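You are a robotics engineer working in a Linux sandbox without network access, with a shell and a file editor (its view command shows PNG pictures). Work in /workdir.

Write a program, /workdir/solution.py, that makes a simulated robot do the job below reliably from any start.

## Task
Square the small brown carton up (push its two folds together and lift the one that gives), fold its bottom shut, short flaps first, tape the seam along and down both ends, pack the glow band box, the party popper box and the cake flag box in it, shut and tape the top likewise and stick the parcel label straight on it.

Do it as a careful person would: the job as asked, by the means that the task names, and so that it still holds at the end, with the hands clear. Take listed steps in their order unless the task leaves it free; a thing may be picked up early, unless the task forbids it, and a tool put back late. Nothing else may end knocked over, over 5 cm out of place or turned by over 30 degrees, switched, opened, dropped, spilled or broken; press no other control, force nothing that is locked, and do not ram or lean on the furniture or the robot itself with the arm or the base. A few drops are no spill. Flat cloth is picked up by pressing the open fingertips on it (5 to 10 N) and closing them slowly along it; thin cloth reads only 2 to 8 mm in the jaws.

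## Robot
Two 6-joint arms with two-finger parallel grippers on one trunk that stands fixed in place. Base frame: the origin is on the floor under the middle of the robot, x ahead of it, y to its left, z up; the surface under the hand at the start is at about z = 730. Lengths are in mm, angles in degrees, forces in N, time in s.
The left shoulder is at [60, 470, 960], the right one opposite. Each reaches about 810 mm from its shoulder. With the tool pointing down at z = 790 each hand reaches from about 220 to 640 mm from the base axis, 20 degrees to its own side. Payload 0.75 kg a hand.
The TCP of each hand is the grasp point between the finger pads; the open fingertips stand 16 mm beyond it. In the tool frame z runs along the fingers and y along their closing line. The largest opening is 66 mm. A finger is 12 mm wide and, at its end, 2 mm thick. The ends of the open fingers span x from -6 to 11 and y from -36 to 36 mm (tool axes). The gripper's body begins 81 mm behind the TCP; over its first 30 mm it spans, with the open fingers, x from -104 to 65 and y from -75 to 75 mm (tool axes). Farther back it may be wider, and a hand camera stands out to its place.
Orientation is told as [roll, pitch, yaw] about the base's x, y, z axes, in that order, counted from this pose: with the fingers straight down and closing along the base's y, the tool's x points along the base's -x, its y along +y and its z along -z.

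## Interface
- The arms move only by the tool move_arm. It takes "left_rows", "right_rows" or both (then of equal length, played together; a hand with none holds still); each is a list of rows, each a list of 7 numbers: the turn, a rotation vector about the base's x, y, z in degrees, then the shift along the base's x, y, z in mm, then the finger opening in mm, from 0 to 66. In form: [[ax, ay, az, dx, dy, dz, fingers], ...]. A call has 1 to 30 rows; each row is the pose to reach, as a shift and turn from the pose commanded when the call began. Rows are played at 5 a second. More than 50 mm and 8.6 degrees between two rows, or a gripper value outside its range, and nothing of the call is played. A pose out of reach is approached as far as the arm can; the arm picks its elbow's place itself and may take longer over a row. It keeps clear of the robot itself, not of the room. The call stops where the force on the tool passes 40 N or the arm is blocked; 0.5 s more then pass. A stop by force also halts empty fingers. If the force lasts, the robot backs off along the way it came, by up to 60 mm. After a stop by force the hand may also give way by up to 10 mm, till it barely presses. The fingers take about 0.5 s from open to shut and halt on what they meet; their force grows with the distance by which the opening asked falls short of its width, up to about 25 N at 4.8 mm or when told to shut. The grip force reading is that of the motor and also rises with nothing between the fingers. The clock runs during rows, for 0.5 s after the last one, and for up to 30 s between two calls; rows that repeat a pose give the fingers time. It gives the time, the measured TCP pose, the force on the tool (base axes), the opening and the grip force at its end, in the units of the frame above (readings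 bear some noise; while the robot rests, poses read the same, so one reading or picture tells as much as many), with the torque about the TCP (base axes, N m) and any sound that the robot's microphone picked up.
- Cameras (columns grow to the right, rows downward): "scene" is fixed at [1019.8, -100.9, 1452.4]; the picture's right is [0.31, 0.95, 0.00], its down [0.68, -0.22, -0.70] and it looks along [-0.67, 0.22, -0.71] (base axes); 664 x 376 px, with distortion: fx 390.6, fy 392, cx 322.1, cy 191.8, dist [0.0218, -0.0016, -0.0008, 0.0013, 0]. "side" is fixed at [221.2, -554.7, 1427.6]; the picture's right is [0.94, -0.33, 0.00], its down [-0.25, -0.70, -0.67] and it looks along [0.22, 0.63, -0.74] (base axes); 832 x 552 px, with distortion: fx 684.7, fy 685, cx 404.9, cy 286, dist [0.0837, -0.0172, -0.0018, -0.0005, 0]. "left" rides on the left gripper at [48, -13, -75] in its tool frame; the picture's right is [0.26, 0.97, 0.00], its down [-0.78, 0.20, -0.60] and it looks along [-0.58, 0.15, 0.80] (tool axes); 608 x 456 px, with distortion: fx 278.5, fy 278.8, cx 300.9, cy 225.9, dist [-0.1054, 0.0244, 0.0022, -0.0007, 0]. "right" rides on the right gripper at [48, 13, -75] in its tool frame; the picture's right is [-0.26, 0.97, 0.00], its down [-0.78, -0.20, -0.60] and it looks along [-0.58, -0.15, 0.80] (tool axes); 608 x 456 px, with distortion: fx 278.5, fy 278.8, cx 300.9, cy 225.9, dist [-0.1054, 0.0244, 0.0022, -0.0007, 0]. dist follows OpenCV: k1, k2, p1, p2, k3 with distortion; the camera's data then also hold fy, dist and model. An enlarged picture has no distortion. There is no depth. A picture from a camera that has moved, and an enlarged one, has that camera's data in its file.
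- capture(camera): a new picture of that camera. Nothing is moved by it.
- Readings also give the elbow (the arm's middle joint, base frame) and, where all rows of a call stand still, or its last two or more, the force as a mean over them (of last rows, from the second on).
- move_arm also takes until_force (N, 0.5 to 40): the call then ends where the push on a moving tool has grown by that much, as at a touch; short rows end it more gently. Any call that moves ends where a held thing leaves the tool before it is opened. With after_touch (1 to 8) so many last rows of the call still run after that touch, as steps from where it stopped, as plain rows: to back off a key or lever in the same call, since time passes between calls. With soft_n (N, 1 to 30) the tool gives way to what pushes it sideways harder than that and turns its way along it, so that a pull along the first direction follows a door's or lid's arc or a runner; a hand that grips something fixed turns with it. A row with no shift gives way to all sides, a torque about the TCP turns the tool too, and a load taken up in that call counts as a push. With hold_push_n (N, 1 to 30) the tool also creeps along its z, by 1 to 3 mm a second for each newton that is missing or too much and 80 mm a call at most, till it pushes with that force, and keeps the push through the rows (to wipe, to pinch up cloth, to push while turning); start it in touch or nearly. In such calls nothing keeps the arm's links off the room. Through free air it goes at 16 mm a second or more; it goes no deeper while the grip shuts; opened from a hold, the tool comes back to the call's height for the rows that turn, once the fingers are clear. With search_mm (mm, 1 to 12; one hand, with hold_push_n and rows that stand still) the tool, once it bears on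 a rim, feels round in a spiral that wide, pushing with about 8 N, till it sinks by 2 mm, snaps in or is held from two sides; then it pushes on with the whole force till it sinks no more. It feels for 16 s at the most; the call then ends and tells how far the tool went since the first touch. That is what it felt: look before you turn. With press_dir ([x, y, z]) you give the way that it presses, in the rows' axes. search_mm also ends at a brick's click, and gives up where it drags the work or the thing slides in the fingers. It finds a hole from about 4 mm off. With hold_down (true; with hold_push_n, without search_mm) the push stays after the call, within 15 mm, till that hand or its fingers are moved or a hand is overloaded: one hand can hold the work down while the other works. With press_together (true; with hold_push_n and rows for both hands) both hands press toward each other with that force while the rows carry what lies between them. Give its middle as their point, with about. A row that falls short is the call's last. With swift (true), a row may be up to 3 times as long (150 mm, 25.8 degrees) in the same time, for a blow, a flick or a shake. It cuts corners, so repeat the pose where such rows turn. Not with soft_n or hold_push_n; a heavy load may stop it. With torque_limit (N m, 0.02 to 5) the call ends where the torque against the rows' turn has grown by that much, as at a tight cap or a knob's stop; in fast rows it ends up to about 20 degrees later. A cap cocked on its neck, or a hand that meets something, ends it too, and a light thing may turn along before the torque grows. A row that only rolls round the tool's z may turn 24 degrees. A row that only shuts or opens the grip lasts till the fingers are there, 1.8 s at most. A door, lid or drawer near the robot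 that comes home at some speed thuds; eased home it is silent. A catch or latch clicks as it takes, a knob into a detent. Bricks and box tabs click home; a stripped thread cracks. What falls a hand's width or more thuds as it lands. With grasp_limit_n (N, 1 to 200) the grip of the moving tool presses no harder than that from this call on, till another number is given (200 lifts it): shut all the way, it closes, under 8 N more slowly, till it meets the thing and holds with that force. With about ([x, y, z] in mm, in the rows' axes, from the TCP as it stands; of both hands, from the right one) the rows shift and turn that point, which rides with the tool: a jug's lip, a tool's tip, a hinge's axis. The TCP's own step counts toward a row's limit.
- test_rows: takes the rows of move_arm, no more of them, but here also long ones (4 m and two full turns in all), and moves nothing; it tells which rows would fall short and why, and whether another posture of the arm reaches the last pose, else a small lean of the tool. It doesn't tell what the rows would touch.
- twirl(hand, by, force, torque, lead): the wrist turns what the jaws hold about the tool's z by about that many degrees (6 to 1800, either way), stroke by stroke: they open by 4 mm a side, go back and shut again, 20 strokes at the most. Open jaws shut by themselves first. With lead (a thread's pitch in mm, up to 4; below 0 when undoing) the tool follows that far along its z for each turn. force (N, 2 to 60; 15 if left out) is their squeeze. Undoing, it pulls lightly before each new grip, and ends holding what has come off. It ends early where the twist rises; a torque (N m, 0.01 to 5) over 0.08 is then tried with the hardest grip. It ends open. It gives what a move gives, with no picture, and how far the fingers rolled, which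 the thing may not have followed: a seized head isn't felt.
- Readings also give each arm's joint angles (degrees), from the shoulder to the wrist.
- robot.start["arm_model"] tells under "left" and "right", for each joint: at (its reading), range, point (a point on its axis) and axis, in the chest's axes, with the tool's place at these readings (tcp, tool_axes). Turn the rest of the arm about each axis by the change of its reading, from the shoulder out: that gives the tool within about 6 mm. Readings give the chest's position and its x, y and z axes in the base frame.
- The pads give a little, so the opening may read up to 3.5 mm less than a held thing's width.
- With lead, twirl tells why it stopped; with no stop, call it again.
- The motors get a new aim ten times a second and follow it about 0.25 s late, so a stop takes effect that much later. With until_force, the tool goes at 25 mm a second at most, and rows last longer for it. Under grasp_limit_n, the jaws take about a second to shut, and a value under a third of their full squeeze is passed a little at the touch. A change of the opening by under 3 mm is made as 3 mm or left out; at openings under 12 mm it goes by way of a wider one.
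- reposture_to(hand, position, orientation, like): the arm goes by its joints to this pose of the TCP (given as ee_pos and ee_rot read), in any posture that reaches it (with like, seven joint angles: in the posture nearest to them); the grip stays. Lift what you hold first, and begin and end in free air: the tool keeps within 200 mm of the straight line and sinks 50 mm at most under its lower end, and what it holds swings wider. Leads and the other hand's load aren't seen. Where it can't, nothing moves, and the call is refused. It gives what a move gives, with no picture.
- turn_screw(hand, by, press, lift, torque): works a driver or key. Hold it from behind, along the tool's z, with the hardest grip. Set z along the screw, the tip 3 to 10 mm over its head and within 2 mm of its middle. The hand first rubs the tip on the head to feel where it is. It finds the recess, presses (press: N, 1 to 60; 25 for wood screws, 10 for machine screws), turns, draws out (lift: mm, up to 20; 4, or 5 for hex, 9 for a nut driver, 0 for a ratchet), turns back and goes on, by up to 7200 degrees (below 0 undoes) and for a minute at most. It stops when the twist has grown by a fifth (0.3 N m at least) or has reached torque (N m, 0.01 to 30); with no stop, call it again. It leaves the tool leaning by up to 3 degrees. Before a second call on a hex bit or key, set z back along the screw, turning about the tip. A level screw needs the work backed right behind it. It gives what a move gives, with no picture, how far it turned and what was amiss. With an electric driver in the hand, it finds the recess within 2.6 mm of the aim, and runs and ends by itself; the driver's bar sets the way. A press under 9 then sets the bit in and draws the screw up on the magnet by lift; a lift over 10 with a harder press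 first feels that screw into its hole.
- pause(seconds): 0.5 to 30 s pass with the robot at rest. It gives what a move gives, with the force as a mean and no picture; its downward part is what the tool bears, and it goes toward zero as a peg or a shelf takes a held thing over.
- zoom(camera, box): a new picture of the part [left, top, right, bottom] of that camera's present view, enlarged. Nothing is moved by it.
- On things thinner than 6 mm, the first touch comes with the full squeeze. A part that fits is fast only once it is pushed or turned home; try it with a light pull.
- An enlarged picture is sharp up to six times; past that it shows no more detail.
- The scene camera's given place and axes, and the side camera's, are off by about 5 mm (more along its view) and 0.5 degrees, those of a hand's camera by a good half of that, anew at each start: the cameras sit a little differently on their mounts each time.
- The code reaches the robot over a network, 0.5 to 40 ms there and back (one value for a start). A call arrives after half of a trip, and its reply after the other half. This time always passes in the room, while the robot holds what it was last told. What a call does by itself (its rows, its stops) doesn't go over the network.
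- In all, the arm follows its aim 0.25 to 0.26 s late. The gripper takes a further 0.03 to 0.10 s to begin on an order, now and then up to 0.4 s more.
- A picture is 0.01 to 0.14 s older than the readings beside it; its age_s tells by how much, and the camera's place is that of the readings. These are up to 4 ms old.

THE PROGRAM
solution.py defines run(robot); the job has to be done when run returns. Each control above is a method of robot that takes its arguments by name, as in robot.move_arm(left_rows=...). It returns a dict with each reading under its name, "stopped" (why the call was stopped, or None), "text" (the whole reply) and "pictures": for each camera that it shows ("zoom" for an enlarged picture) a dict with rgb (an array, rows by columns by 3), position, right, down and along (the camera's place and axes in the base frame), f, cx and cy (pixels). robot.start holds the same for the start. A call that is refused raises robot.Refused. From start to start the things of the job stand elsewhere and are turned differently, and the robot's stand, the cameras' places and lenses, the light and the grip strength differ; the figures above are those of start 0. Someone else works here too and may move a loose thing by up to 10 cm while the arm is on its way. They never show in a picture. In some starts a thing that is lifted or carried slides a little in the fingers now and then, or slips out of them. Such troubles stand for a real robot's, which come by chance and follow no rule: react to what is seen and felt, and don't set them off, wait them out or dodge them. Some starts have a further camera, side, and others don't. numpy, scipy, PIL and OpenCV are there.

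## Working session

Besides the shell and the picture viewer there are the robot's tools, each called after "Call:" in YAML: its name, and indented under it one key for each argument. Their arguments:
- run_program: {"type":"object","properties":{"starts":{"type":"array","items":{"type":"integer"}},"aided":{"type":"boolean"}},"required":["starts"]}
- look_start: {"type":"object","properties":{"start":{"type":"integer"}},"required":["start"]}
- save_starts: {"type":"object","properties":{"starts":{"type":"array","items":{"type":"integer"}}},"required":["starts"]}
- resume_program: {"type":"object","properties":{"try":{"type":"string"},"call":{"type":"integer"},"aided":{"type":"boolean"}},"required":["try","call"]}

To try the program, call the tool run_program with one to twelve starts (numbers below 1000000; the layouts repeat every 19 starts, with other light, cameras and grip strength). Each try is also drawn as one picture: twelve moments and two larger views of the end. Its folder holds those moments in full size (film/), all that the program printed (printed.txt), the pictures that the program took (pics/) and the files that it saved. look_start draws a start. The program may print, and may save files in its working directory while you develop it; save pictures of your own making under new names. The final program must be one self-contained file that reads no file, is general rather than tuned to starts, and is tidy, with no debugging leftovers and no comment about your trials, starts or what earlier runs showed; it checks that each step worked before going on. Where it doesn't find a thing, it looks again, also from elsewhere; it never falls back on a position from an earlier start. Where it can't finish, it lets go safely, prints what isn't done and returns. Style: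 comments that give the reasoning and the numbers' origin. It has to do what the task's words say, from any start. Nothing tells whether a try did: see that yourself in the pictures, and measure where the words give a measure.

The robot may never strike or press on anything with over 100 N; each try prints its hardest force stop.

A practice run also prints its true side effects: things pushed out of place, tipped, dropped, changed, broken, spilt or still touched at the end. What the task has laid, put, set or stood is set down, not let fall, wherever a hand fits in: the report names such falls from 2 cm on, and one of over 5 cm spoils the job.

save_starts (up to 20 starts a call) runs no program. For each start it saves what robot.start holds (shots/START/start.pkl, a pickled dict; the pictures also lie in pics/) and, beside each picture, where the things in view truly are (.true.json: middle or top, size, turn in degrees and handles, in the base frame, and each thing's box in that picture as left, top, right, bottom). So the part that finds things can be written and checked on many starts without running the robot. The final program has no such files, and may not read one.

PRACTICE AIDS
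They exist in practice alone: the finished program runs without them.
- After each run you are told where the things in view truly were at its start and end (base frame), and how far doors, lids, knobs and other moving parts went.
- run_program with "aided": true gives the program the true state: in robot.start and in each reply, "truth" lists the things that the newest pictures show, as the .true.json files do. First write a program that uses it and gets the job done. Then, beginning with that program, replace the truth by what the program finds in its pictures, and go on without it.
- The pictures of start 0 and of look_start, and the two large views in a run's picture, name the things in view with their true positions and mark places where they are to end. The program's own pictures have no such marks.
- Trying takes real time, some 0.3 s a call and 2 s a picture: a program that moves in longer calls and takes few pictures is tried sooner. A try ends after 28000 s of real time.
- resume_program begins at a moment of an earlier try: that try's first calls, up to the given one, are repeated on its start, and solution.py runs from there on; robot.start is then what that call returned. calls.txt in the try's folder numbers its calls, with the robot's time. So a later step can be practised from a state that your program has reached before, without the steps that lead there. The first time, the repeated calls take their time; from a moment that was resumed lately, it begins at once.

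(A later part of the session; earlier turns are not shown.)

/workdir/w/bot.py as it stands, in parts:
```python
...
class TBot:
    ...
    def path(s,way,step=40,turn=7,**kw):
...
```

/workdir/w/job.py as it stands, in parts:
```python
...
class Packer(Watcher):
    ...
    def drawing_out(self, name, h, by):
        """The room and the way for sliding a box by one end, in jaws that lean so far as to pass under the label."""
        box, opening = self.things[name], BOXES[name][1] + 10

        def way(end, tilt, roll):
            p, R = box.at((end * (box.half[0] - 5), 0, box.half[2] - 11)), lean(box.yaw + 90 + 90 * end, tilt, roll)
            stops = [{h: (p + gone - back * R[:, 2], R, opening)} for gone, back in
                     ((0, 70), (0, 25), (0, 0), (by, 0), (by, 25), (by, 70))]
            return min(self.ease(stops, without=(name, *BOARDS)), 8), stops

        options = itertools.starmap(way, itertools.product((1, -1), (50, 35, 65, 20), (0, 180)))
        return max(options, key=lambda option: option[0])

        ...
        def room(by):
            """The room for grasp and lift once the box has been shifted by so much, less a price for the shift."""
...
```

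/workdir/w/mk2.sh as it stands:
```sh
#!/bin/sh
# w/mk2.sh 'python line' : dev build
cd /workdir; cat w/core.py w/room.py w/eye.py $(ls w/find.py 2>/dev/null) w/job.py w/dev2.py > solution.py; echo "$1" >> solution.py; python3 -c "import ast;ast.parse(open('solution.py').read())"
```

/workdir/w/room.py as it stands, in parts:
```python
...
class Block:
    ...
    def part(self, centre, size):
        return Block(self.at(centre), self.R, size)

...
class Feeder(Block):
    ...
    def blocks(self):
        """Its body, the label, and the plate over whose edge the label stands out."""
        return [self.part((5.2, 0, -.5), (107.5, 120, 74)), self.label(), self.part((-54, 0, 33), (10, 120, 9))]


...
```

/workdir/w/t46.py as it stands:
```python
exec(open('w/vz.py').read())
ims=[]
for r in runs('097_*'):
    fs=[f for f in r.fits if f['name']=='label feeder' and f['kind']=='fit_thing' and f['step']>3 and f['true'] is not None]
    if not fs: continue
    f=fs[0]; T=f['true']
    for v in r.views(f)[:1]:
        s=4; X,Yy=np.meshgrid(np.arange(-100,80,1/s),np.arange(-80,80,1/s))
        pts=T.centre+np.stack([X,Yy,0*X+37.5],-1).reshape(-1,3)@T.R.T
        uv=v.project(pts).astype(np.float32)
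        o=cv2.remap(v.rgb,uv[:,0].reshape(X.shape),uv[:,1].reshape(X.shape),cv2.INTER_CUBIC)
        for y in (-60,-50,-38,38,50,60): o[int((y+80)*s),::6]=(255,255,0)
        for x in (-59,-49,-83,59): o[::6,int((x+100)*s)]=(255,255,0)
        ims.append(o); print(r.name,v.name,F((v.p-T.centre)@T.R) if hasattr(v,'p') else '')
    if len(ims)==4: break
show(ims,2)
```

View /workdir/w/m1.png

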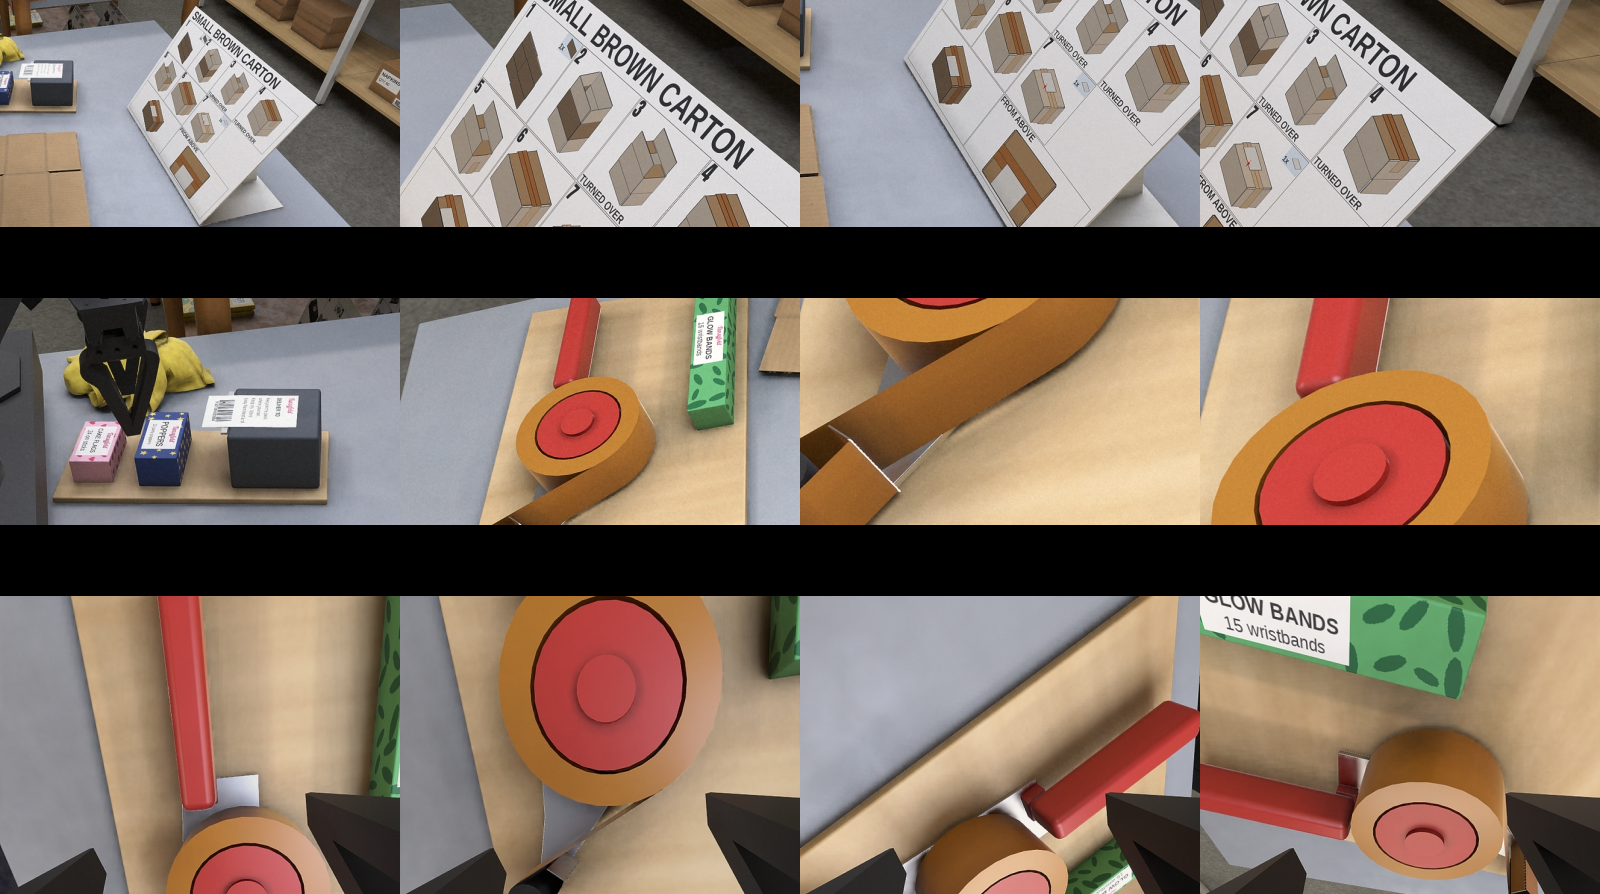

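```bash
cd /workdir && sed -i "s/f\['name'\]/f.get('name')/" w/t46.py && python3 w/t46.py
```

```text
097_start34 left [-4,105,280]
097_start37 left [-35,90,281]
097_start38 left [-53,84,284]
097_start39 left [1,104,276]
```

View /workdir/w/m1.png

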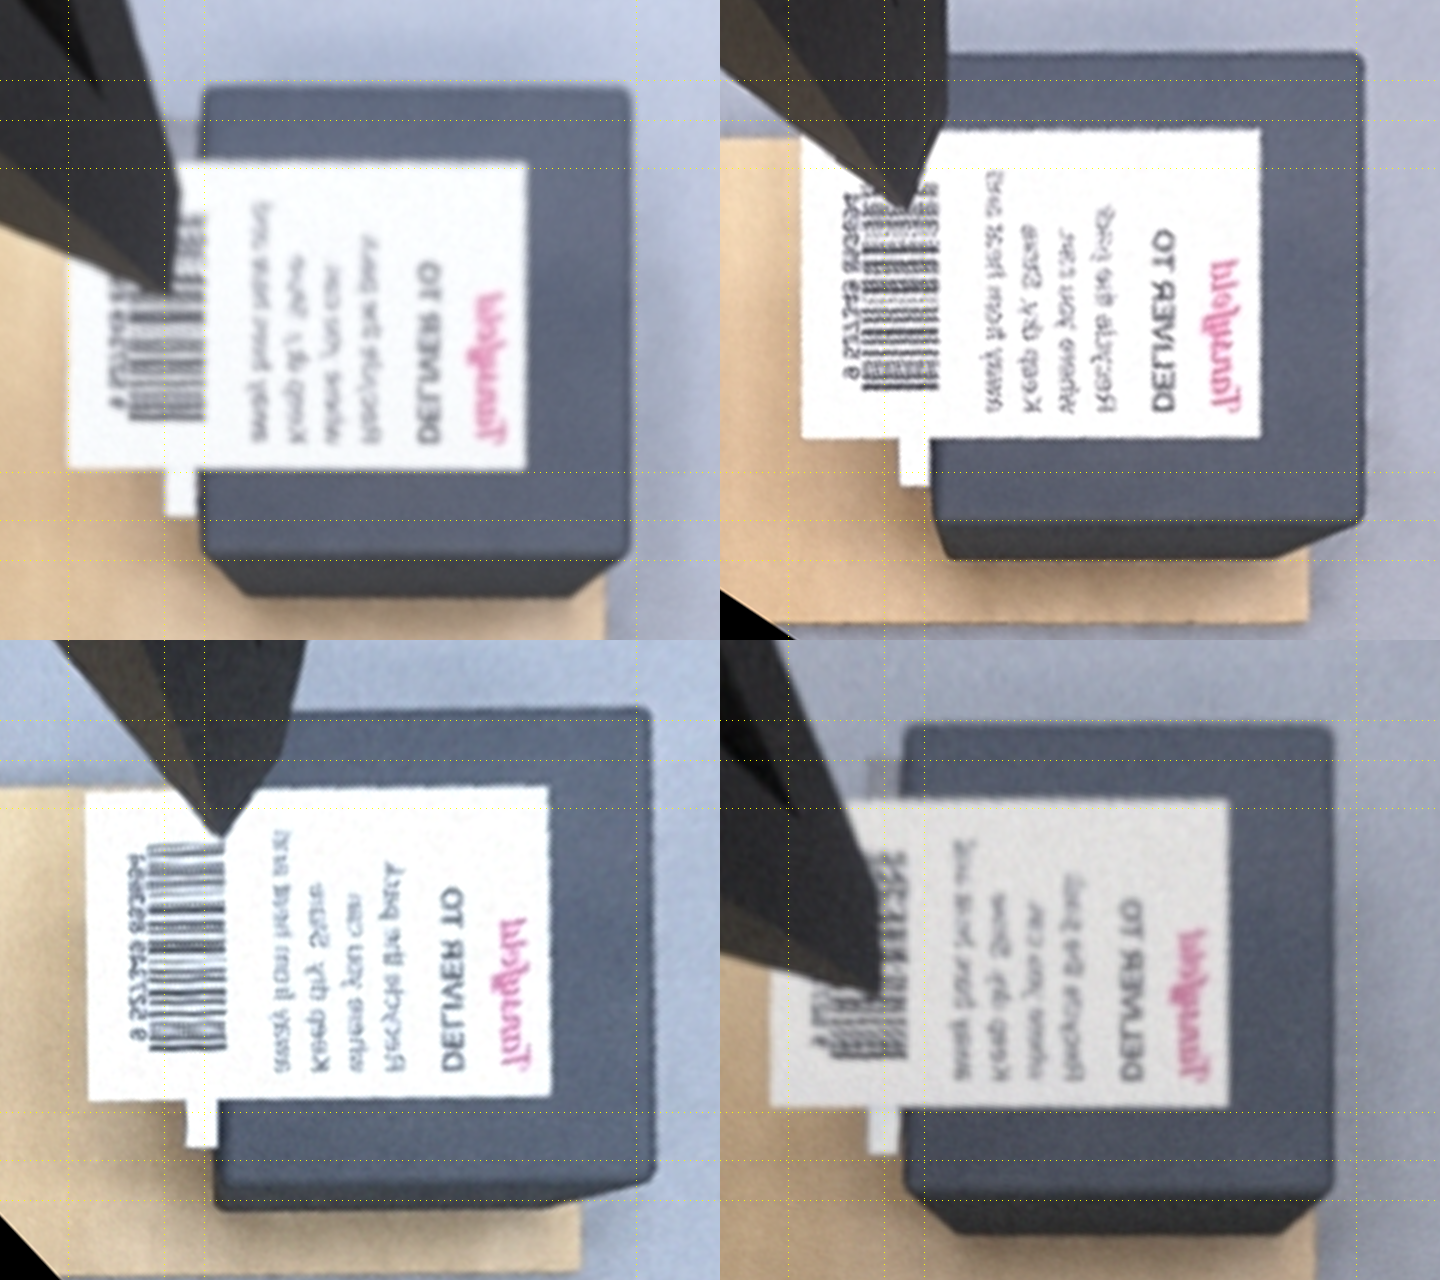

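```bash
cd /workdir && python3 - <<'EOF'
import sys; sys.path.insert(0,'/workdir/w')
for f,a,b in (('w/room.py','self.part((-54, 0, 33), (10, 120, 9))','self.part((-54, 0, 33), (10, 100, 9))'),
              ('w/job.py','itertools.product((1, -1), (50, 35, 65, 20), (0, 180))','itertools.product((1, -1), (50, 45, 57, 65, 35, 20), (0, 180))')):
    s=open(f).read(); assert s.count(a)==1; open(f,'w').write(s.replace(a,b))
EOF
python3 w/t41.py 2>&1 | tail -30; w/mk2.sh "$(cat w/hook1.py)"; tail -3 solution.py
```

```text
0 party [-1,-30,0] gap 4 [('draw', '[0,24,0]', 20, -5), ('grasp', 13)]
3 party [4,50,0] gap 16 [('draw', '[40,-24,0]', 57, -6), ('grasp', 7)]
3 party [7,49,0] gap 17 [('draw', '[40,-24,0]', 35, -6), ('grasp', 9)]
4 party [1,-30,0] gap 4 [('draw', '[-0,24,0]', 20, -4), ('grasp', 13)]
4 party [16,58,0] gap 9 [('draw', '[40,-36,0]', 35, -3), ('grasp', 17)]
5 party [-14,48,0] gap 19 [('draw', '[-40,-24,0]', 20, -4), ('grasp', 14)]
6 party [-2,-30,0] gap 4 [('draw', '[-0,24,0]', 20, -4), ('grasp', 13)]
7 party [33,50,0] gap 17 [('draw', '[20,-24,0]', 20, -6), ('grasp', 13)]
8 party [35,49,0] gap 17 [('draw', '[20,-24,0]', 45, -6), ('grasp', 14)]
10 party [24,44,0] gap 22 [('draw', '[20,-24,0]', 57, -4), ('grasp', 9)]
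10 cake  [-25,-17,0] gap 11 [('grasp', -4)]
10 cake  [31,-25,0] gap 7 [('grasp', -8)]
11 party [23,19,0] gap 46 [('draw', '[20,-0,0]', 35, -2), ('grasp', 8)]
11 party [23,19,0] gap 46 [('draw', '[20,-0,0]', 35, -2), ('grasp', 9)]
11 party [32,24,0] gap 43 [('grasp', -2)]
12 party [2,60,0] gap 7 [('draw', '[40,-36,0]', 35, -10), ('grasp', 8)]
12 party [10,59,0] gap 7 [('draw', '[40,-36,0]', 35, -7), ('grasp', 12)]
13 party [-1,-30,0] gap 5 [('draw', '[0,24,0]', 20, -6), ('grasp', 12)]
15 glow  [24,-18,0] gap 21 [('draw', '[-0,12,0]', 20, -2), ('grasp', 7)]
16 party [-0,60,0] gap 6 [('draw', '[-20,-60,0]', 57, -7), ('grasp', 7)]
16 party [-28,53,0] gap 13 [('draw', '[-20,-36,0]', 50, -10), ('grasp', 13)]
18 party [-5,60,0] gap 7 [('draw', '[-0,-60,0]', 45, -7), ('grasp', 7)]
[(('cake ', 'home', True), 19), (('cake ', 'plain', False), 2), (('cake ', 'plain', True), 189), (('cake ', 'push', True), 1), (('glow ', 'home', True), 19), (('glow ', 'plain', False), 1), (('glow ', 'plain', True), 128), (('glow ', 'push', False), 2), (('glow ', 'push', True), 5), (('party', 'home', True), 19), (('party', 'plain', False), 1), (('party', 'plain', True), 61), (('party', 'push', False), 18), (('party', 'push', True), 105)]
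Packer.draw_out=_draw
Packer.steps=lambda self:[('look',self.calibrate),('popper',lambda:_awkward(self,'party popper box','label feeder')),('glow',lambda:_awkward(self,'glow band box','tape gun'))]
Packer.see_carton=lambda self,*a,**k:[]
```

Call:
run_program:
  starts: [19,21,23,28,30,34]
  aided: true

```text
start 19: the program ran to its end; ended at 214 s after 113 calls; force stops 0; side effects: none; picture: runs/101_start19/film.png
truly, at the start (base frame, mm): small brown carton middle [415.0, 80.0, 732.0], turned -111.0 degrees; glow band box middle [407.0, -246.0, 757.0], turned -5.0 degrees; small brown carton inside top [373.0, 96.0, 808.0], turned -111.0 degrees; party popper box middle [438.0, 362.0, 760.0], turned -93.0 degrees; cake flag box middle [353.0, 366.0, 755.0], turned -93.0 degrees; parcel label middle [553.0, 355.0, 814.0], turned -93.0 degrees; small brown carton back bottom flap middle [278.0, -28.0, 741.0], turned to 0.0 degrees (shut 90.0, open 0.0); small brown carton right bottom flap middle [269.0, -62.0, 734.0], turned to -0.0 degrees (shut 90.0, open 0.0); small brown carton back wall middle [361.0, -60.0, 741.0], turned to 178.0 degrees (shut 90.0, open 0.0); small brown carton right wall middle [348.0, -93.0, 734.0], turned to 2.0 degrees (shut 90.0, open 0.0); order board middle [478.0, 360.0, 734.0], turned -93.0 degrees; label feeder middle [579.0, 354.0, 776.0], turned -93.0 degrees; small brown carton front bottom flap middle [332.0, 112.0, 732.0], turned to 0.0 degrees (shut 90.0, open 0.0); small brown carton back top flap middle [444.0, -92.0, 741.0], turned to 0.0 degrees (shut 90.0, open 0.0); small brown carton right top flap middle [427.0, -124.0, 734.0], turned to -0.0 degrees (shut 90.0, open 0.0); small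 brown carton left bottom flap middle [348.0, 143.0, 738.0], turned to 0.0 degrees (shut 90.0, open 0.0)
truly, at the end (base frame, mm): small brown carton middle [415.0, 80.0, 732.0], turned -111.0 degrees; glow band box middle [407.0, -267.0, 757.0], turned -5.0 degrees; small brown carton inside top [373.0, 96.0, 808.0], turned -111.0 degrees; party popper box middle [462.0, 316.0, 760.0], turned -92.0 degrees; cake flag box middle [353.0, 366.0, 755.0], turned -93.0 degrees; parcel label middle [553.0, 355.0, 814.0], turned -93.0 degrees; tape gun board middle [459.0, -341.0, 734.0], turned -95.0 degrees; order board middle [478.0, 360.0, 734.0], turned -93.0 degrees; red tape gun middle [454.0, -370.0, 768.0], turned -5.0 degrees; label feeder middle [579.0, 354.0, 776.0], turned -93.0 degrees; small brown carton right top flap middle [427.0, -124.0, 734.0], turned to -0.0 degrees (shut 90.0, open 0.0); small brown carton back top flap middle [444.0, -92.0, 741.0], turned to 0.0 degrees (shut 90.0, open 0.0); small brown carton left wall middle [428.0, 112.0, 738.0], turned to 2.0 degrees (shut 90.0, open 0.0); small brown carton right wall middle [348.0, -93.0, 734.0], turned to 2.0 degrees (shut 90.0, open 0.0); small brown carton left bottom flap middle [348.0, 143.0, 738.0], turned to 0.0 degrees (shut 90.0, open 0.0); small brown carton back wall middle [361.0, -60.0, 741.0], turned to 178.0 degrees (shut 90.0, open 0.0)
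truly, parts that move: small brown carton back bottom flap turns from 90 (shut) to 0 (open) degrees: 0 at the start, 0 to 0 on the way, 0 at the end; small brown carton right bottom flap turns from 90 (shut) to 0 (open) degrees: -0 at the start, -0 to -0 on the way, -0 at the end; small brown carton back wall turns from 90 (shut) to 0 (open) degrees: 178 at the start, 178 to 178 on the way, 178 at the end; small brown carton right wall turns from 90 (shut) to 0 (open) degrees: 2 at the start, 2 to 2 on the way, 2 at the end; small brown carton front bottom flap turns from 90 (shut) to 0 (open) degrees: 0 at the start, 0 to 0 on the way, 0 at the end; small brown carton back top flap turns from 90 (shut) to 0 (open) degrees: 0 at the start, 0 to 0 on the way, 0 at the end; small brown carton right top flap turns from 90 (shut) to 0 (open) degrees: -0 at the start, -0 to -0 on the way, -0 at the end; small brown carton left bottom flap turns from 90 (shut) to 0 (open) degrees: 0 at the start, 0 to 0 on the way, 0 at the end

start 21: the program ran to its end; ended at 196 s after 105 calls; force stops 0; side effects: none; picture: runs/101_start21/film.png
truly, at the start (base frame, mm): small brown carton middle [414.0, 101.0, 732.0], turned -99.0 degrees; glow band box middle [548.0, -313.0, 757.0], turned -98.0 degrees; small brown carton inside top [370.0, 107.0, 808.0], turned -99.0 degrees; party popper box middle [390.0, 376.0, 760.0], turned -92.0 degrees; cake flag box middle [305.0, 378.0, 755.0], turned -92.0 degrees; parcel label middle [505.0, 373.0, 814.0], turned -92.0 degrees; small brown carton back bottom flap middle [304.0, -34.0, 741.0], turned to 0.0 degrees (shut 90.0, open 0.0); small brown carton back wall middle [391.0, -48.0, 741.0],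 turned to 178.0 degrees (shut 90.0, open 0.0); small brown carton front bottom flap middle [326.0, 114.0, 732.0], turned to 0.0 degrees (shut 90.0, open 0.0); small brown carton left bottom flap middle [336.0, 148.0, 738.0], turned to 0.0 degrees (shut 90.0, open 0.0); small brown carton left wall middle [420.0, 135.0, 738.0], turned to 2.0 degrees (shut 90.0, open 0.0); small brown carton back top flap middle [479.0, -61.0, 741.0], turned to 0.0 degrees (shut 90.0, open 0.0); small brown carton front top flap middle [502.0, 87.0, 732.0], turned to 0.0 degrees (shut 90.0, open 0.0); small brown carton left top flap middle [504.0, 122.0, 738.0], turned to 0.0 degrees (shut 90.0, open 0.0); order board middle [430.0, 375.0, 734.0], turned -92.0 degrees; label feeder middle [531.0, 372.0, 776.0], turned -92.0 degrees
truly, at the end (base frame, mm): small brown carton middle [414.0, 101.0, 732.0], turned -99.0 degrees; glow band box middle [549.0, -313.0, 757.0], turned -98.0 degrees; small brown carton inside top [370.0, 107.0, 808.0], turned -99.0 degrees; party popper box middle [410.0, 337.0, 760.0], turned -90.0 degrees; cake flag box middle [305.0, 379.0, 755.0], turned -91.0 degrees; parcel label middle [506.0, 373.0, 814.0], turned -91.0 degrees; order board middle [430.0, 375.0, 734.0], turned -91.0 degrees; tape gun board middle [451.0, -360.0, 734.0], turned 172.0 degrees; label feeder middle [532.0, 373.0, 776.0], turned -91.0 degrees; red tape gun middle [422.0, -354.0, 768.0], turned -98.0 degrees; small brown carton left wall middle [420.0, 135.0, 738.0], turned to 2.0 degrees (shut 90.0, open 0.0); small brown carton left bottom flap middle [336.0, 148.0, 738.0], turned to 0.0 degrees (shut 90.0, open 0.0); small brown carton left top flap middle [504.0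, 122.0, 738.0], turned to 0.0 degrees (shut 90.0, open 0.0); small brown carton front bottom flap middle [326.0, 114.0, 732.0], turned to 0.0 degrees (shut 90.0, open 0.0); small brown carton right top flap middle [470.0, -95.0, 734.0], turned to -0.0 degrees (shut 90.0, open 0.0); small brown carton front top flap middle [502.0, 87.0, 732.0], turned to 0.0 degrees (shut 90.0, open 0.0)
truly, parts that move: small brown carton back bottom flap turns from 90 (shut) to 0 (open) degrees: 0 at the start, 0 to 0 on the way, 0 at the end; small brown carton back wall turns from 90 (shut) to 0 (open) degrees: 178 at the start, 178 to 178 on the way, 178 at the end; small brown carton front bottom flap turns from 90 (shut) to 0 (open) degrees: 0 at the start, 0 to 0 on the way, 0 at the end; small brown carton left bottom flap turns from 90 (shut) to 0 (open) degrees: 0 at the start, 0 to 0 on the way, 0 at the end; small brown carton left wall turns from 90 (shut) to 0 (open) degrees: 2 at the start, 2 to 2 on the way, 2 at the end; small brown carton back top flap turns from 90 (shut) to 0 (open) degrees: 0 at the start, 0 to 0 on the way, 0 at the end; small brown carton front top flap turns from 90 (shut) to 0 (open) degrees: 0 at the start, 0 to 0 on the way, 0 at the end; small brown carton left top flap turns from 90 (shut) to 0 (open) degrees: 0 at the start, 0 to 0 on the way, 0 at the end

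start 23: the program ran to its end; ended at 195 s after 106 calls; force stops 0; side effects: none; picture: runs/101_start23/film.png
truly, at the start (base frame, mm): small brown carton middle [342.0, 74.0, 732.0], turned -99.0 degrees; glow band box middle [302.0, -245.0, 757.0], turned -2.0 degrees; small brown carton inside top [298.0, 81.0, 808.0], turned -99.0 degrees; party popper box middle [323.0, 374.0, 760.0], turned -105.0 degrees; cake flag box middle [241.0, 397.0, 755.0], turned -105.0 degrees; parcel label middle [434.0, 344.0, 814.0], turned -105.0 degrees; small brown carton back wall middle [317.0, -74.0, 741.0], turned to 178.0 degrees (shut 90.0, open 0.0); small brown carton back bottom flap middle [230.0, -60.0, 741.0], turned to 0.0 degrees (shut 90.0, open 0.0); small brown carton front bottom flap middle [254.0, 88.0, 732.0], turned to 0.0 degrees (shut 90.0, open 0.0); small brown carton left wall middle [348.0, 108.0, 738.0], turned to 2.0 degrees (shut 90.0, open 0.0); small brown carton left bottom flap middle [264.0, 122.0, 738.0], turned to 0.0 degrees (shut 90.0, open 0.0); small brown carton back top flap middle [405.0, -89.0, 741.0], turned to 0.0 degrees (shut 90.0, open 0.0); small brown carton front top flap middle [430.0, 59.0, 732.0], turned to 0.0 degrees (shut 90.0, open 0.0); small brown carton left top flap middle [431.0, 95.0, 738.0], turned to 0.0 degrees (shut 90.0, open 0.0); small brown carton right top flap middle [395.0, -123.0, 734.0], turned to -0.0 degrees (shut 90.0, open 0.0); label feeder middle [459.0, 337.0, 776.0], turned -105.0 degrees
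truly, at the end (base frame, mm): small brown carton middle [342.0, 74.0, 732.0], turned -99.0 degrees; glow band box middle [302.0, -244.0, 757.0], turned -2.0 degrees; small brown carton inside top [298.0, 81.0, 808.0], turned -99.0 degrees; party popper box middle [321.0, 364.0, 760.0], turned -105.0 degrees; cake flag box middle [241.0, 397.0, 755.0], turned -105.0 degrees; parcel label middle [434.0, 344.0, 814.0], turned -105.0 degrees; order board middle [361.0, 364.0, 734.0], turned -105.0 degrees; tape gun board middle [360.0, -336.0, 734.0], turned -92.0 degrees; red tape gun middle [357.0, -366.0, 768.0], turned -2.0 degrees; label feeder middle [459.0, 337.0, 776.0], turned -105.0 degrees; small brown carton right wall middle [312.0, -109.0, 734.0], turned to 2.0 degrees (shut 90.0, open 0.0); small brown carton right top flap middle [395.0, -123.0, 734.0], turned to -0.0 degrees (shut 90.0, open 0.0); small brown carton back wall middle [317.0, -74.0, 741.0], turned to 178.0 degrees (shut 90.0, open 0.0); small brown carton back top flap middle [405.0, -89.0, 741.0], turned to 0.0 degrees (shut 90.0, open 0.0); small brown carton back bottom flap middle [230.0, -60.0, 741.0], turned to 0.0 degrees (shut 90.0, open 0.0); small brown carton left bottom flap middle [264.0, 122.0, 738.0], turned to 0.0 degrees (shut 90.0, open 0.0)
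truly, parts that move: small brown carton back wall turns from 90 (shut) to 0 (open) degrees: 178 at the start, 178 to 178 on the way, 178 at the end; small brown carton back bottom flap turns from 90 (shut) to 0 (open) degrees: 0 at the start, 0 to 0 on the way, 0 at the end; small brown carton front bottom flap turns from 90 (shut) to 0 (open) degrees: 0 at the start, 0 to 0 on the way, 0 at the end; small brown carton left wall turns from 90 (shut) to 0 (open) degrees: 2 at the start, 2 to 2 on the way, 2 at the end; small brown carton left bottom flap turns from 90 (shut) to 0 (open) degrees: 0 at the start, 0 to 0 on the way, 0 at the end; small brown carton back top flap turns from 90 (shut) to 0 (open) degrees: 0 at the start, 0 to 0 on the way, 0 at the end; small brown carton front top flap turns from 90 (shut) to 0 (open) degrees: 0 at the start, 0 to 0 on the way, 0 at the end; small brown carton left top flap turns from 90 (shut) to 0 (open) degrees: 0 at the start, 0 to 0 on the way, 0 at the end

start 28: the program ran to its end; ended at 199 s after 120 calls; force stops 0; side effects: none; picture: runs/101_start28/film.png
truly, at the start (base frame, mm): small brown carton middle [394.0, 90.0, 732.0], turned -87.0 degrees; glow band box middle [338.0, -221.0, 757.0], turned 3.0 degrees; small brown carton inside top [349.0, 88.0, 808.0], turned -87.0 degrees; party popper box middle [470.0, 355.0, 760.0], turned 80.0 degrees; cake flag box middle [554.0, 340.0, 755.0], turned 80.0 degrees; parcel label middle [357.0, 375.0, 814.0], turned 80.0 degrees; small brown carton back wall middle [400.0, -59.0, 741.0], turned to 178.0 degrees (shut 90.0, open 0.0); small brown carton back bottom flap middle [312.0, -63.0, 741.0], turned to 0.0 degrees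 (shut 90.0, open 0.0); small brown carton front bottom flap middle [305.0, 86.0, 732.0], turned to 0.0 degrees (shut 90.0, open 0.0); small brown carton back top flap middle [489.0, -55.0, 741.0], turned to 0.0 degrees (shut 90.0, open 0.0); small brown carton left bottom flap middle [307.0, 122.0, 738.0], turned to 0.0 degrees (shut 90.0, open 0.0); small brown carton left wall middle [392.0, 126.0, 738.0], turned to 2.0 degrees (shut 90.0, open 0.0); label feeder middle [331.0, 379.0, 776.0], turned 80.0 degrees; small brown carton front top flap middle [482.0, 94.0, 732.0], turned to 0.0 degrees (shut 90.0, open 0.0); small brown carton left top flap middle [477.0, 129.0, 738.0], turned to 0.0 degrees (shut 90.0, open 0.0); order board middle [430.0, 362.0, 734.0], turned 80.0 degrees
truly, at the end (base frame, mm): small brown carton middle [394.0, 90.0, 732.0], turned -87.0 degrees; glow band box middle [338.0, -224.0, 757.0], turned 3.0 degrees; small brown carton inside top [349.0, 88.0, 808.0], turned -87.0 degrees; party popper box middle [477.0, 367.0, 760.0], turned 81.0 degrees; cake flag box middle [554.0, 340.0, 755.0], turned 80.0 degrees; parcel label middle [357.0, 375.0, 814.0], turned 80.0 degrees; order board middle [430.0, 362.0, 734.0], turned 80.0 degrees; tape gun board middle [403.0, -308.0, 734.0], turned -87.0 degrees; red tape gun middle [404.0, -337.0, 768.0], turned 3.0 degrees; small brown carton right bottom flap middle [317.0, -98.0, 734.0], turned to -0.0 degrees (shut 90.0, open 0.0); label feeder middle [331.0, 379.0, 776.0], turned 80.0 degrees; small brown carton right wall middle [402.0, -95.0, 734.0], turned to 2.0 degrees (shut 90.0, open 0.0); small brown carton back bottom flap middle [312.0, -63.0, 741.0], turned to 0.0 degrees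 (shut 90.0, open 0.0); small brown carton back wall middle [400.0, -59.0, 741.0], turned to 178.0 degrees (shut 90.0, open 0.0); small brown carton right top flap middle [487.0, -91.0, 734.0], turned to -0.0 degrees (shut 90.0, open 0.0); small brown carton left top flap middle [477.0, 129.0, 738.0], turned to 0.0 degrees (shut 90.0, open 0.0)
truly, parts that move: small brown carton back wall turns from 90 (shut) to 0 (open) degrees: 178 at the start, 178 to 178 on the way, 178 at the end; small brown carton back bottom flap turns from 90 (shut) to 0 (open) degrees: 0 at the start, 0 to 0 on the way, 0 at the end; small brown carton front bottom flap turns from 90 (shut) to 0 (open) degrees: 0 at the start, 0 to 0 on the way, 0 at the end; small brown carton back top flap turns from 90 (shut) to 0 (open) degrees: 0 at the start, 0 to 0 on the way, 0 at the end; small brown carton left bottom flap turns from 90 (shut) to 0 (open) degrees: 0 at the start, 0 to 0 on the way, 0 at the end; small brown carton left wall turns from 90 (shut) to 0 (open) degrees: 2 at the start, 2 to 2 on the way, 2 at the end; small brown carton front top flap turns from 90 (shut) to 0 (open) degrees: 0 at the start, 0 to 0 on the way, 0 at the end; small brown carton left top flap turns from 90 (shut) to 0 (open) degrees: 0 at the start, 0 to 0 on the way, 0 at the end

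start 30: the program ran to its end; ended at 185 s after 107 calls; force stops 4, the hardest at 42 N; side effects: none; picture: runs/101_start30/film.png
truly, at the start (base frame, mm): small brown carton middle [395.0, 79.0, 732.0], turned -78.0 degrees; glow band box middle [411.0, -374.0, 757.0], turned 0.0 degrees; small brown carton inside top [351.0, 70.0, 808.0], turned -78.0 degrees; party popper box middle [422.0, 317.0, 760.0], turned -86.0 degrees; cake flag box middle [338.0, 311.0, 755.0], turned -86.0 degrees; parcel label middle [537.0, 325.0, 814.0], turned -86.0 degrees; small brown carton back bottom flap middle [338.0, -86.0, 741.0], turned to 0.0 degrees (shut 90.0, open 0.0); small brown carton back wall middle [425.0, -68.0, 741.0], turned to 178.0 degrees (shut 90.0, open 0.0); small brown carton left wall middle [388.0, 113.0, 738.0], turned to 2.0 degrees (shut 90.0, open 0.0); small brown carton front bottom flap middle [308.0, 61.0, 732.0], turned to 0.0 degrees (shut 90.0, open 0.0); small brown carton left bottom flap middle [304.0, 96.0, 738.0], turned to 0.0 degrees (shut 90.0, open 0.0); order board middle [462.0, 320.0, 734.0], turned -86.0 degrees; small brown carton back top flap middle [512.0, -50.0, 741.0], turned to 0.0 degrees (shut 90.0, open 0.0); small brown carton left top flap middle [471.0, 131.0, 738.0], turned to 0.0 degrees (shut 90.0, open 0.0); label feeder middle [563.0, 326.0, 776.0], turned -86.0 degrees; small brown carton front top flap middle [482.0, 97.0, 732.0], turned to 0.0 degrees (shut 90.0, open 0.0)
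truly, at the end (base frame, mm): small brown carton middle [395.0, 79.0, 732.0], turned -78.0 degrees; glow band box middle [411.0, -374.0, 757.0], turned 0.0 degrees; small brown carton inside top [351.0, 70.0, 808.0], turned -78.0 degrees; party popper box middle [466.0, 311.0, 760.0], turned -86.0 degrees; cake flag box middle [339.0, 311.0, 755.0], turned -86.0 degrees; parcel label middle [541.0, 324.0, 814.0], turned -87.0 degrees; label feeder middle [567.0, 325.0, 776.0], turned -87.0 degrees; order board middle [464.0, 319.0, 734.0], turned -86.0 degrees; yellow birthday t-shirt middle [400.0, 569.0, 758.0], its own corners (two of the hem, then the upper outer ends) [[337.0, 587.0, 732.0], [366.0, 500.0, 732.0], [396.0, 473.0, 731.0], [356.0, 651.0, 731.0]], the middle of its top edge [500.0, 548.0, 732.0], 20% lying open; small brown carton left top flap middle [471.0, 131.0, 738.0], turned to 0.0 degrees (shut 90.0, open 0.0); small brown carton left wall middle [388.0, 113.0, 738.0], turned to 2.0 degrees (shut 90.0, open 0.0); small brown carton front top flap middle [482.0, 97.0, 732.0], turned to 0.0 degrees (shut 90.0, open 0.0); small brown carton left bottom flap middle [304.0, 96.0, 738.0], turned to 0.0 degrees (shut 90.0, open 0.0); small brown carton back wall middle [425.0, -68.0, 741.0], turned to 178.0 degrees (shut 90.0, open 0.0); small brown carton front bottom flap middle [308.0, 61.0, 732.0], turned to 0.0 degrees (shut 90.0, open 0.0); small brown carton back bottom flap middle [338.0, -86.0, 741.0], turned to 0.0 degrees (shut 90.0, open 0.0)
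truly, parts that move: small brown carton back bottom flap turns from 90 (shut) to 0 (open) degrees: 0 at the start, 0 to 0 on the way, 0 at the end; small brown carton back wall turns from 90 (shut) to 0 (open) degrees: 178 at the start, 178 to 178 on the way, 178 at the end; small brown carton left wall turns from 90 (shut) to 0 (open) degrees: 2 at the start, 2 to 2 on the way, 2 at the end; small brown carton front bottom flap turns from 90 (shut) to 0 (open) degrees: 0 at the start, 0 to 0 on the way, 0 at the end; small brown carton left bottom flap turns from 90 (shut) to 0 (open) degrees: 0 at the start, 0 to 0 on the way, 0 at the end; small brown carton back top flap turns from 90 (shut) to 0 (open) degrees: 0 at the start, 0 to 0 on the way, 0 at the end; small brown carton left top flap turns from 90 (shut) to 0 (open) degrees: 0 at the start, 0 to 0 on the way, 0 at the end; small brown carton front top flap turns from 90 (shut) to 0 (open) degrees: 0 at the start, 0 to 0 on the way, 0 at the end

start 34: the program ran to its end; ended at 199 s after 108 calls; force stops 1, the hardest at 48 N; side effects: none; picture: runs/101_start34/film.png
truly, at the start (base frame, mm): small brown carton middle [408.0, 101.0, 732.0], turned -81.0 degrees; glow band box middle [487.0, -285.0, 757.0], turned -86.0 degrees; small brown carton inside top [364.0, 95.0, 808.0], turned -81.0 degrees; party popper box middle [362.0, 362.0, 760.0], turned -95.0 degrees; cake flag box middle [277.0, 369.0, 755.0], turned -95.0 degrees; parcel label middle [476.0, 352.0, 814.0], turned -95.0 degrees; order board middle [401.0, 358.0, 734.0], turned -95.0 degrees; label feeder middle [502.0, 350.0, 776.0], turned -95.0 degrees; small brown carton back bottom flap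 middle [342.0, -60.0, 741.0], turned to 0.0 degrees (shut 90.0, open 0.0); small brown carton back wall middle [430.0, -47.0, 741.0], turned to 178.0 degrees (shut 90.0, open 0.0); small brown carton front bottom flap middle [320.0, 88.0, 732.0], turned to 0.0 degrees (shut 90.0, open 0.0); small brown carton left bottom flap middle [319.0, 123.0, 738.0], turned to 0.0 degrees (shut 90.0, open 0.0); small brown carton left wall middle [403.0, 136.0, 738.0], turned to 2.0 degrees (shut 90.0, open 0.0); yellow birthday t-shirt middle [350.0, 619.0, 758.0], its own corners (two of the hem, then the upper outer ends) [[287.0, 637.0, 732.0], [316.0, 550.0, 732.0], [346.0, 523.0, 731.0], [306.0, 701.0, 731.0]], the middle of its top edge [450.0, 598.0, 732.0], 20% lying open; small brown carton left top flap middle [487.0, 149.0, 738.0], turned to 0.0 degrees (shut 90.0, open 0.0); small brown carton back top flap middle [518.0, -34.0, 741.0], turned to 0.0 degrees (shut 90.0, open 0.0)
truly, at the end (base frame, mm): small brown carton middle [408.0, 101.0, 732.0], turned -81.0 degrees; glow band box middle [486.0, -284.0, 757.0], turned -86.0 degrees; small brown carton inside top [364.0, 95.0, 808.0], turned -81.0 degrees; party popper box middle [360.0, 322.0, 760.0], turned -96.0 degrees; cake flag box middle [277.0, 369.0, 755.0], turned -95.0 degrees; parcel label middle [476.0, 352.0, 814.0], turned -95.0 degrees; order board middle [402.0, 359.0, 734.0], turned -95.0 degrees; tape gun board middle [402.0, -352.0, 734.0], turned -176.0 degrees; red tape gun middle [372.0, -352.0, 768.0], turned -86.0 degrees; label feeder middle [502.0, 350.0, 776.0], turned -95.0 degrees; small brown carton left wall middle [403.0, 136.0, 738.0], turned to 2.0 degrees (shut 90.0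, open 0.0); small brown carton left bottom flap middle [319.0, 123.0, 738.0], turned to 0.0 degrees (shut 90.0, open 0.0); small brown carton left top flap middle [487.0, 149.0, 738.0], turned to 0.0 degrees (shut 90.0, open 0.0); small brown carton right wall middle [435.0, -82.0, 734.0], turned to 2.0 degrees (shut 90.0, open 0.0); small brown carton front bottom flap middle [320.0, 88.0, 732.0], turned to 0.0 degrees (shut 90.0, open 0.0); small brown carton right top flap middle [519.0, -69.0, 734.0], turned to -0.0 degrees (shut 90.0, open 0.0)
truly, parts that move: small brown carton back bottom flap turns from 90 (shut) to 0 (open) degrees: 0 at the start, 0 to 0 on the way, 0 at the end; small brown carton back wall turns from 90 (shut) to 0 (open) degrees: 178 at the start, 178 to 178 on the way, 178 at the end; small brown carton front bottom flap turns from 90 (shut) to 0 (open) degrees: 0 at the start, 0 to 0 on the way, 0 at the end; small brown carton left bottom flap turns from 90 (shut) to 0 (open) degrees: 0 at the start, 0 to 0 on the way, 0 at the end; small brown carton left wall turns from 90 (shut) to 0 (open) degrees: 2 at the start, 2 to 2 on the way, 2 at the end; small brown carton left top flap turns from 90 (shut) to 0 (open) degrees: 0 at the start, 0 to 0 on the way, 0 at the end; small brown carton back top flap turns from 90 (shut) to 0 (open) degrees: 0 at the start, 0 to 0 on the way, 0 at the end; small brown carton front top flap turns from 90 (shut) to 0 (open) degrees: 0 at the start, 0 to 0 on the way, 0 at the end
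```

```bash
cd /workdir; for n in 19 21 23 28 30 34; do echo "== $n"; cut -c1-220 runs/101_start$n/printed.txt | tail -32; done
```

```text
== 19
== 21
== 23
== 28
== 30
== 34
```

```bash
cd /workdir && ls runs/101_start30; grep -n "def log" -A6 w/dev2.py; for n in 19 21 23 28 30 34; do echo "== $n"; cut -c1-220 runs/101_start$n/log.txt 2>/dev/null | tail -32; done
```

```text
calls.txt
film
film.png
keys.pkl
log.txt
pics
printed.txt
solution.py
state.pkl
trace.txt
6:def log(*a): _log.write(' '.join(str(x) for x in a)+'\n'); _log.flush()
7-def F(v,n=0): return str(np.round(np.asarray(v,float),n).tolist()).replace('.0,',',').replace('.0]',']').replace(', ',',')
8-class Spy:
9-    def __init__(s,robot): s.robot=robot; s.Refused=robot.Refused; s.start=robot.start; s.n=0; s.tr={}; s.fresh={}; s.shots=0; s.t0=time.time(); s.take(robot.start)
10-    def take(s,r):
11-        s.new={t['name'].replace('small brown ',''):t for t in r.get('truth',[])}
12-        for k,t in s.new.items():
== 19
== 0 look at call 0, 0s 94 MB
   height error 0.5
   glow b:[0,-2] party :[4,-2] cake f:[4,-1] tape g:[-1,-4] label :[3,-2] order :[4,-3] tape g:[-1,-3] carton:[2,-2]
== 1 popper at call 45, 179s 278 MB
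#48 party popper box v27 [442.8,358.2,760] yaw 86.4 r0.83 | true [438,362,760] yaw -93.0 
   awkward [-2,-37,0] room 8
   draw [-2,-37,0] tilt 45 room 8
#56   moved party popper box [438.0, 362.0, 760.0] [475.0, 356.0, 761.0] -93.0
#61 party popper box v28 [480.3,351.3,760] yaw 86.5 r0.62 | true [475,356,760] yaw -93.0 
   draw [-40,12,0] tilt 35 room 1
#69   moved party popper box [476.0, 356.0, 760.0] [462.0, 317.0, 760.0] -92.0
#74 party popper box v29 [466.9,312.8,760] yaw 87.5 r0.81 | true [462,316,760] yaw -92.0 
   picked 50.7
== 2 glow at call 87, 272s 278 MB
#90 glow band box v31 [406.8,-248.9,757] yaw 174.3 r0.74 | true [407,-246,757] yaw -5.0 
   awkward [-2,21,0] room 8
   draw [-2,21,0] tilt 35 room 14
#101 glow band box v32 [407.1,-269.5,757] yaw 174.4 r0.79 | true [407,-267,757] yaw -5.0 
   picked 35.1
== done at call 113, 322s
== 21
== 0 look at call 0, 0s 95 MB
   height error -1.75
   glow b:[-2,-6] party :[5,-3] cake f:[5,-3] tape g:[-2,-5] label :[5,-5] order :[5,-4] tape g:[-2,-5] carton:[2,-6]
== 1 popper at call 45, 171s 281 MB
#48 party popper box v27 [395.5,371,760] yaw 88.0 r0.83 | true [390,376,760] yaw -92.0 
   awkward [-3,-45,0] room 1
   draw [-3,-45,0] tilt 45 room 1
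#56   moved party popper box [390.0, 376.0, 760.0] [434.0, 372.0, 760.0] -91.0
#61 party popper box v28 [440.1,366,760] yaw 88.1 r0.62 | true [434,372,760] yaw -91.0 
   draw [-40,24,0] tilt 35 room -1
#68   moved party popper box [434.0, 372.0, 760.0] [409.0, 338.0, 760.0] -90.0
#73 party popper box v29 [414.2,332.4,760] yaw 89.2 r0.81 | true [409,338,760] yaw -90.0 
   picked 51.0
== 2 glow at call 86, 268s 281 MB
#89 glow band box v31 [545.9,-319.9,757] yaw 81.4 r0.78 | true [548,-313,757] yaw -98.0 
   awkward [-3,28,0] room -13
#92 glow band box v32 [546.1,-319.5,757] yaw 81.3 r0.79 | true [548,-313,757] yaw -98.0 
   picked 35.3
== done at call 105, 295s
== 23
== 0 look at call 0, 0s 95 MB
   height error 1.0
   glow b:[1,-0] party :[-7,1] cake f:[-8,-1] tape g:[1,1] label :[-7,2] order :[-6,1] tape g:[1,1] carton:[-3,0]
== 1 popper at call 45, 148s 275 MB
#48 party popper box v27 [316.7,374.2,760] yaw 75.5 r0.84 | true [323,374,760] yaw -105.0 
   awkward [-8,-32,0] room 8
   draw [-8,-32,0] tilt 35 room 10
#56   moved party popper box [323.0, 374.0, 760.0] [353.0, 357.0, 760.0] -105.0
#61 party popper box v28 [347.4,356.5,760] yaw 75.8 r0.78 | true [353,357,760] yaw -105.0 
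   draw [-0,36,0] tilt 35 room 9
#69   moved party popper box [353.0, 357.0, 760.0] [321.0, 365.0, 761.0] -105.0
#74 party popper box v29 [314.5,364.4,760] yaw 76.0 r0.83 | true [321,365,760] yaw -105.0 
   picked 50.8
== 2 glow at call 87, 238s 276 MB
#90 glow band box v31 [301.7,-245,757] yaw 179.1 r0.68 | true [302,-245,757] yaw -2.0 
   awkward [-8,17,0] room -2
#93 glow band box v32 [302.4,-244.4,757] yaw 179.1 r0.80 | true [302,-245,757] yaw -2.0 
   picked 35.1
== done at call 106, 269s
== 28
== 0 look at call 0, 0s 94 MB
   height error 6.5
   glow b:[-3,-2] party :[2,-7] cake f:[1,-8] tape g:[-5,-1] label :[3,-6] order :[4,-7] tape g:[-2,-1] carton:[-1,-4]
== 1 popper at call 45, 163s 276 MB
#48 party popper box v27 [472.3,347.1,760] yaw 79.3 r0.76 | true [470,355,760] yaw 80.0 
   awkward [1,38,0] room 8
   draw [1,38,0] tilt 50 room 8
#55   moved party popper box [469.0, 355.0, 760.0] [433.0, 364.0, 760.0] 81.0
#59 party popper box v28 [436.1,356.6,760] yaw 80.0 r0.56 | true [434,364,760] yaw 81.0 
   draw [0,-48,0] tilt 50 room 8
#66   moved party popper box [433.0, 364.0, 760.0] [479.0, 355.0, 760.0] 81.0
#70 party popper box v29 [481.7,347.6,760] yaw 80.2 r0.73 | true [479,355,760] yaw 81.0 
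#72   moved party popper box [473.0, 357.0, 760.0] [430.0, 373.0, 760.0] 82.0
#75 stays party popper box False true off 58 r0.29
#79 party popper box v31 [433.4,366,760] yaw 80.9 r0.54 | true [430,373,760] yaw 82.0 
   draw [0,-48,0] tilt 45 room 7
#84   moved party popper box [431.0, 373.0, 760.0] [477.0, 367.0, 760.0] 81.0
#88 party popper box v32 [479.8,358.8,760] yaw 80.8 r0.75 | true [477,367,760] yaw 81.0 
   picked 51.0
== 2 glow at call 101, 269s 281 MB
#104 glow band box v34 [335.6,-221.6,757] yaw 3.0 r0.69 | true [338,-221,757] yaw 3.0 
   awkward [1,-21,0] room -6
#107 glow band box v35 [336,-222.6,757] yaw 2.9 r0.76 | true [338,-221,757] yaw 3.0 
   picked 35.4
== done at call 120, 301s
== 30
   glow b:[-4,-3] party :[-2,1] cake f:[-3,1] tape g:[-5,-4] label :[-2,1] order :[-2,0] tape g:[-5,-4] carton:[-4,-2]
== 1 popper at call 45, 161s 276 MB
#48 party popper box v27 [420.5,317.4,760] yaw 93.8 r0.82 | true [422,317,760] yaw -86.0 
   awkward [-8,-41,0] room 3
   draw [-8,-41,0] tilt 35 room 3
#56   moved party popper box [423.0, 317.0, 760.0] [464.0, 312.0, 760.0] -85.0
#61 party popper box v28 [461.7,312,760] yaw 94.5 r0.62 | true [464,312,760] yaw -85.0 
   draw [-40,24,0] tilt 35 room -6
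#66 STOPPED stopped in row 4 (left hand): the force on the tool passed its limit at 42 N (the readings
TROUBLE #66 Trouble with popper: stopped in row 4 (left hand): the force on the tool passed its limit at 42 N (the readings are from after the stop); the commanded pose is now the measured one ['<lambda>:2620', '_awkward
#70 jump left
#72 party popper box v29 [462.5,311.8,760] yaw 94.5 r0.60 | true [465,311,760] yaw -85.0 
   awkward [-8,-41,0] room -3
#75 party popper box v30 [462.7,312.1,760] yaw 94.6 r0.62 | true [465,311,760] yaw -85.0 
   draw [-40,24,0] tilt 35 room -6
#80 STOPPED stopped in row 4 (left hand): the force on the tool passed its limit at 42 N (the readings
TROUBLE #80 Trouble with popper: stopped in row 4 (left hand): the force on the tool passed its limit at 42 N (the readings are from after the stop); the commanded pose is now the measured one ['<lambda>:2620', '_awkward
#83 jump left
#85 party popper box v31 [463.2,311.8,760] yaw 94.5 r0.61 | true [465,311,760] yaw -86.0 
   awkward [-8,-41,0] room -3
#88 party popper box v32 [462.9,312,760] yaw 94.3 r0.61 | true [465,311,760] yaw -86.0 
   draw [-40,24,0] tilt 35 room -6
#93 STOPPED stopped in row 4 (left hand): the force on the tool passed its limit at 41 N (the readings
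TROUBLE #93 Trouble with popper: stopped in row 4 (left hand): the force on the tool passed its limit at 41 N (the readings are from after the stop); the commanded pose is now the measured one ['<lambda>:2620', '_awkward
#96 jump left
#98 party popper box v33 [463.4,311.9,760] yaw 94.4 r0.62 | true [466,311,760] yaw -86.0 
   awkward [-8,-41,0] room -3
#101 party popper box v34 [463.6,311.7,760] yaw 94.4 r0.62 | true [466,311,760] yaw -86.0 
   draw [-40,24,0] tilt 35 room -6
#106 STOPPED stopped in row 4 (left hand): the force on the tool passed its limit at 40 N (the readings
TROUBLE #106 Trouble with popper: stopped in row 4 (left hand): the force on the tool passed its limit at 40 N (the readings are from after the stop); the commanded pose is now the measured one ['<lambda>:2620', '_awkwar
FAILED #107 Trouble('gave up') []
== 34
== 0 look at call 0, 0s 95 MB
   height error 0.0
   glow b:[-1,-1] party :[-1,-1] cake f:[-1,-1] tape g:[-1,-0] label :[-1,-1] order :[0,-0] tape g:[-1,-1] carton:[-2,-1]
== 1 popper at call 45, 180s 277 MB
#48 party popper box v27 [361,360.6,760] yaw 85.1 r0.79 | true [362,362,760] yaw -95.0 
   awkward [3,-39,0] room 5
   draw [3,-39,0] tilt 45 room 5
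#51   moved party popper box [362.0, 362.0, 760.0] [385.0, 342.0, 759.0] -96.0
#52 STOPPED stopped in row 4 (left hand): the force on the tool passed its limit at 48 N (the readings
TROUBLE #52 Trouble with popper: stopped in row 4 (left hand): the force on the tool passed its limit at 48 N (the readings are from after the stop); the commanded pose is now the measured one ['<lambda>:2620', '_awkward
#57 jump left
#59 party popper box v28 [385.1,341.2,760] yaw 84.1 r0.79 | true [386,342,760] yaw -96.0 
   awkward [3,-39,0] room -3
#62 party popper box v29 [385,341.1,760] yaw 84.2 r0.75 | true [386,342,760] yaw -96.0 
   draw [-20,24,0] tilt 20 room 17
#70   moved party popper box [386.0, 343.0, 760.0] [359.0, 324.0, 762.0] -96.0
#75 party popper box v30 [359.1,322.2,760] yaw 84.4 r0.76 | true [359,324,760] yaw -96.0 
   picked 50.9
== 2 glow at call 88, 277s 278 MB
#90 jump right
#92 glow band box v32 [486.4,-286.5,757] yaw 93.9 r0.74 | true [487,-285,757] yaw -86.0 
   awkward [3,22,0] room -7
#95 glow band box v33 [486.5,-286.7,757] yaw 94.0 r0.75 | true [487,-285,757] yaw -86.0 
   picked 35.3
== done at call 108, 306s
```

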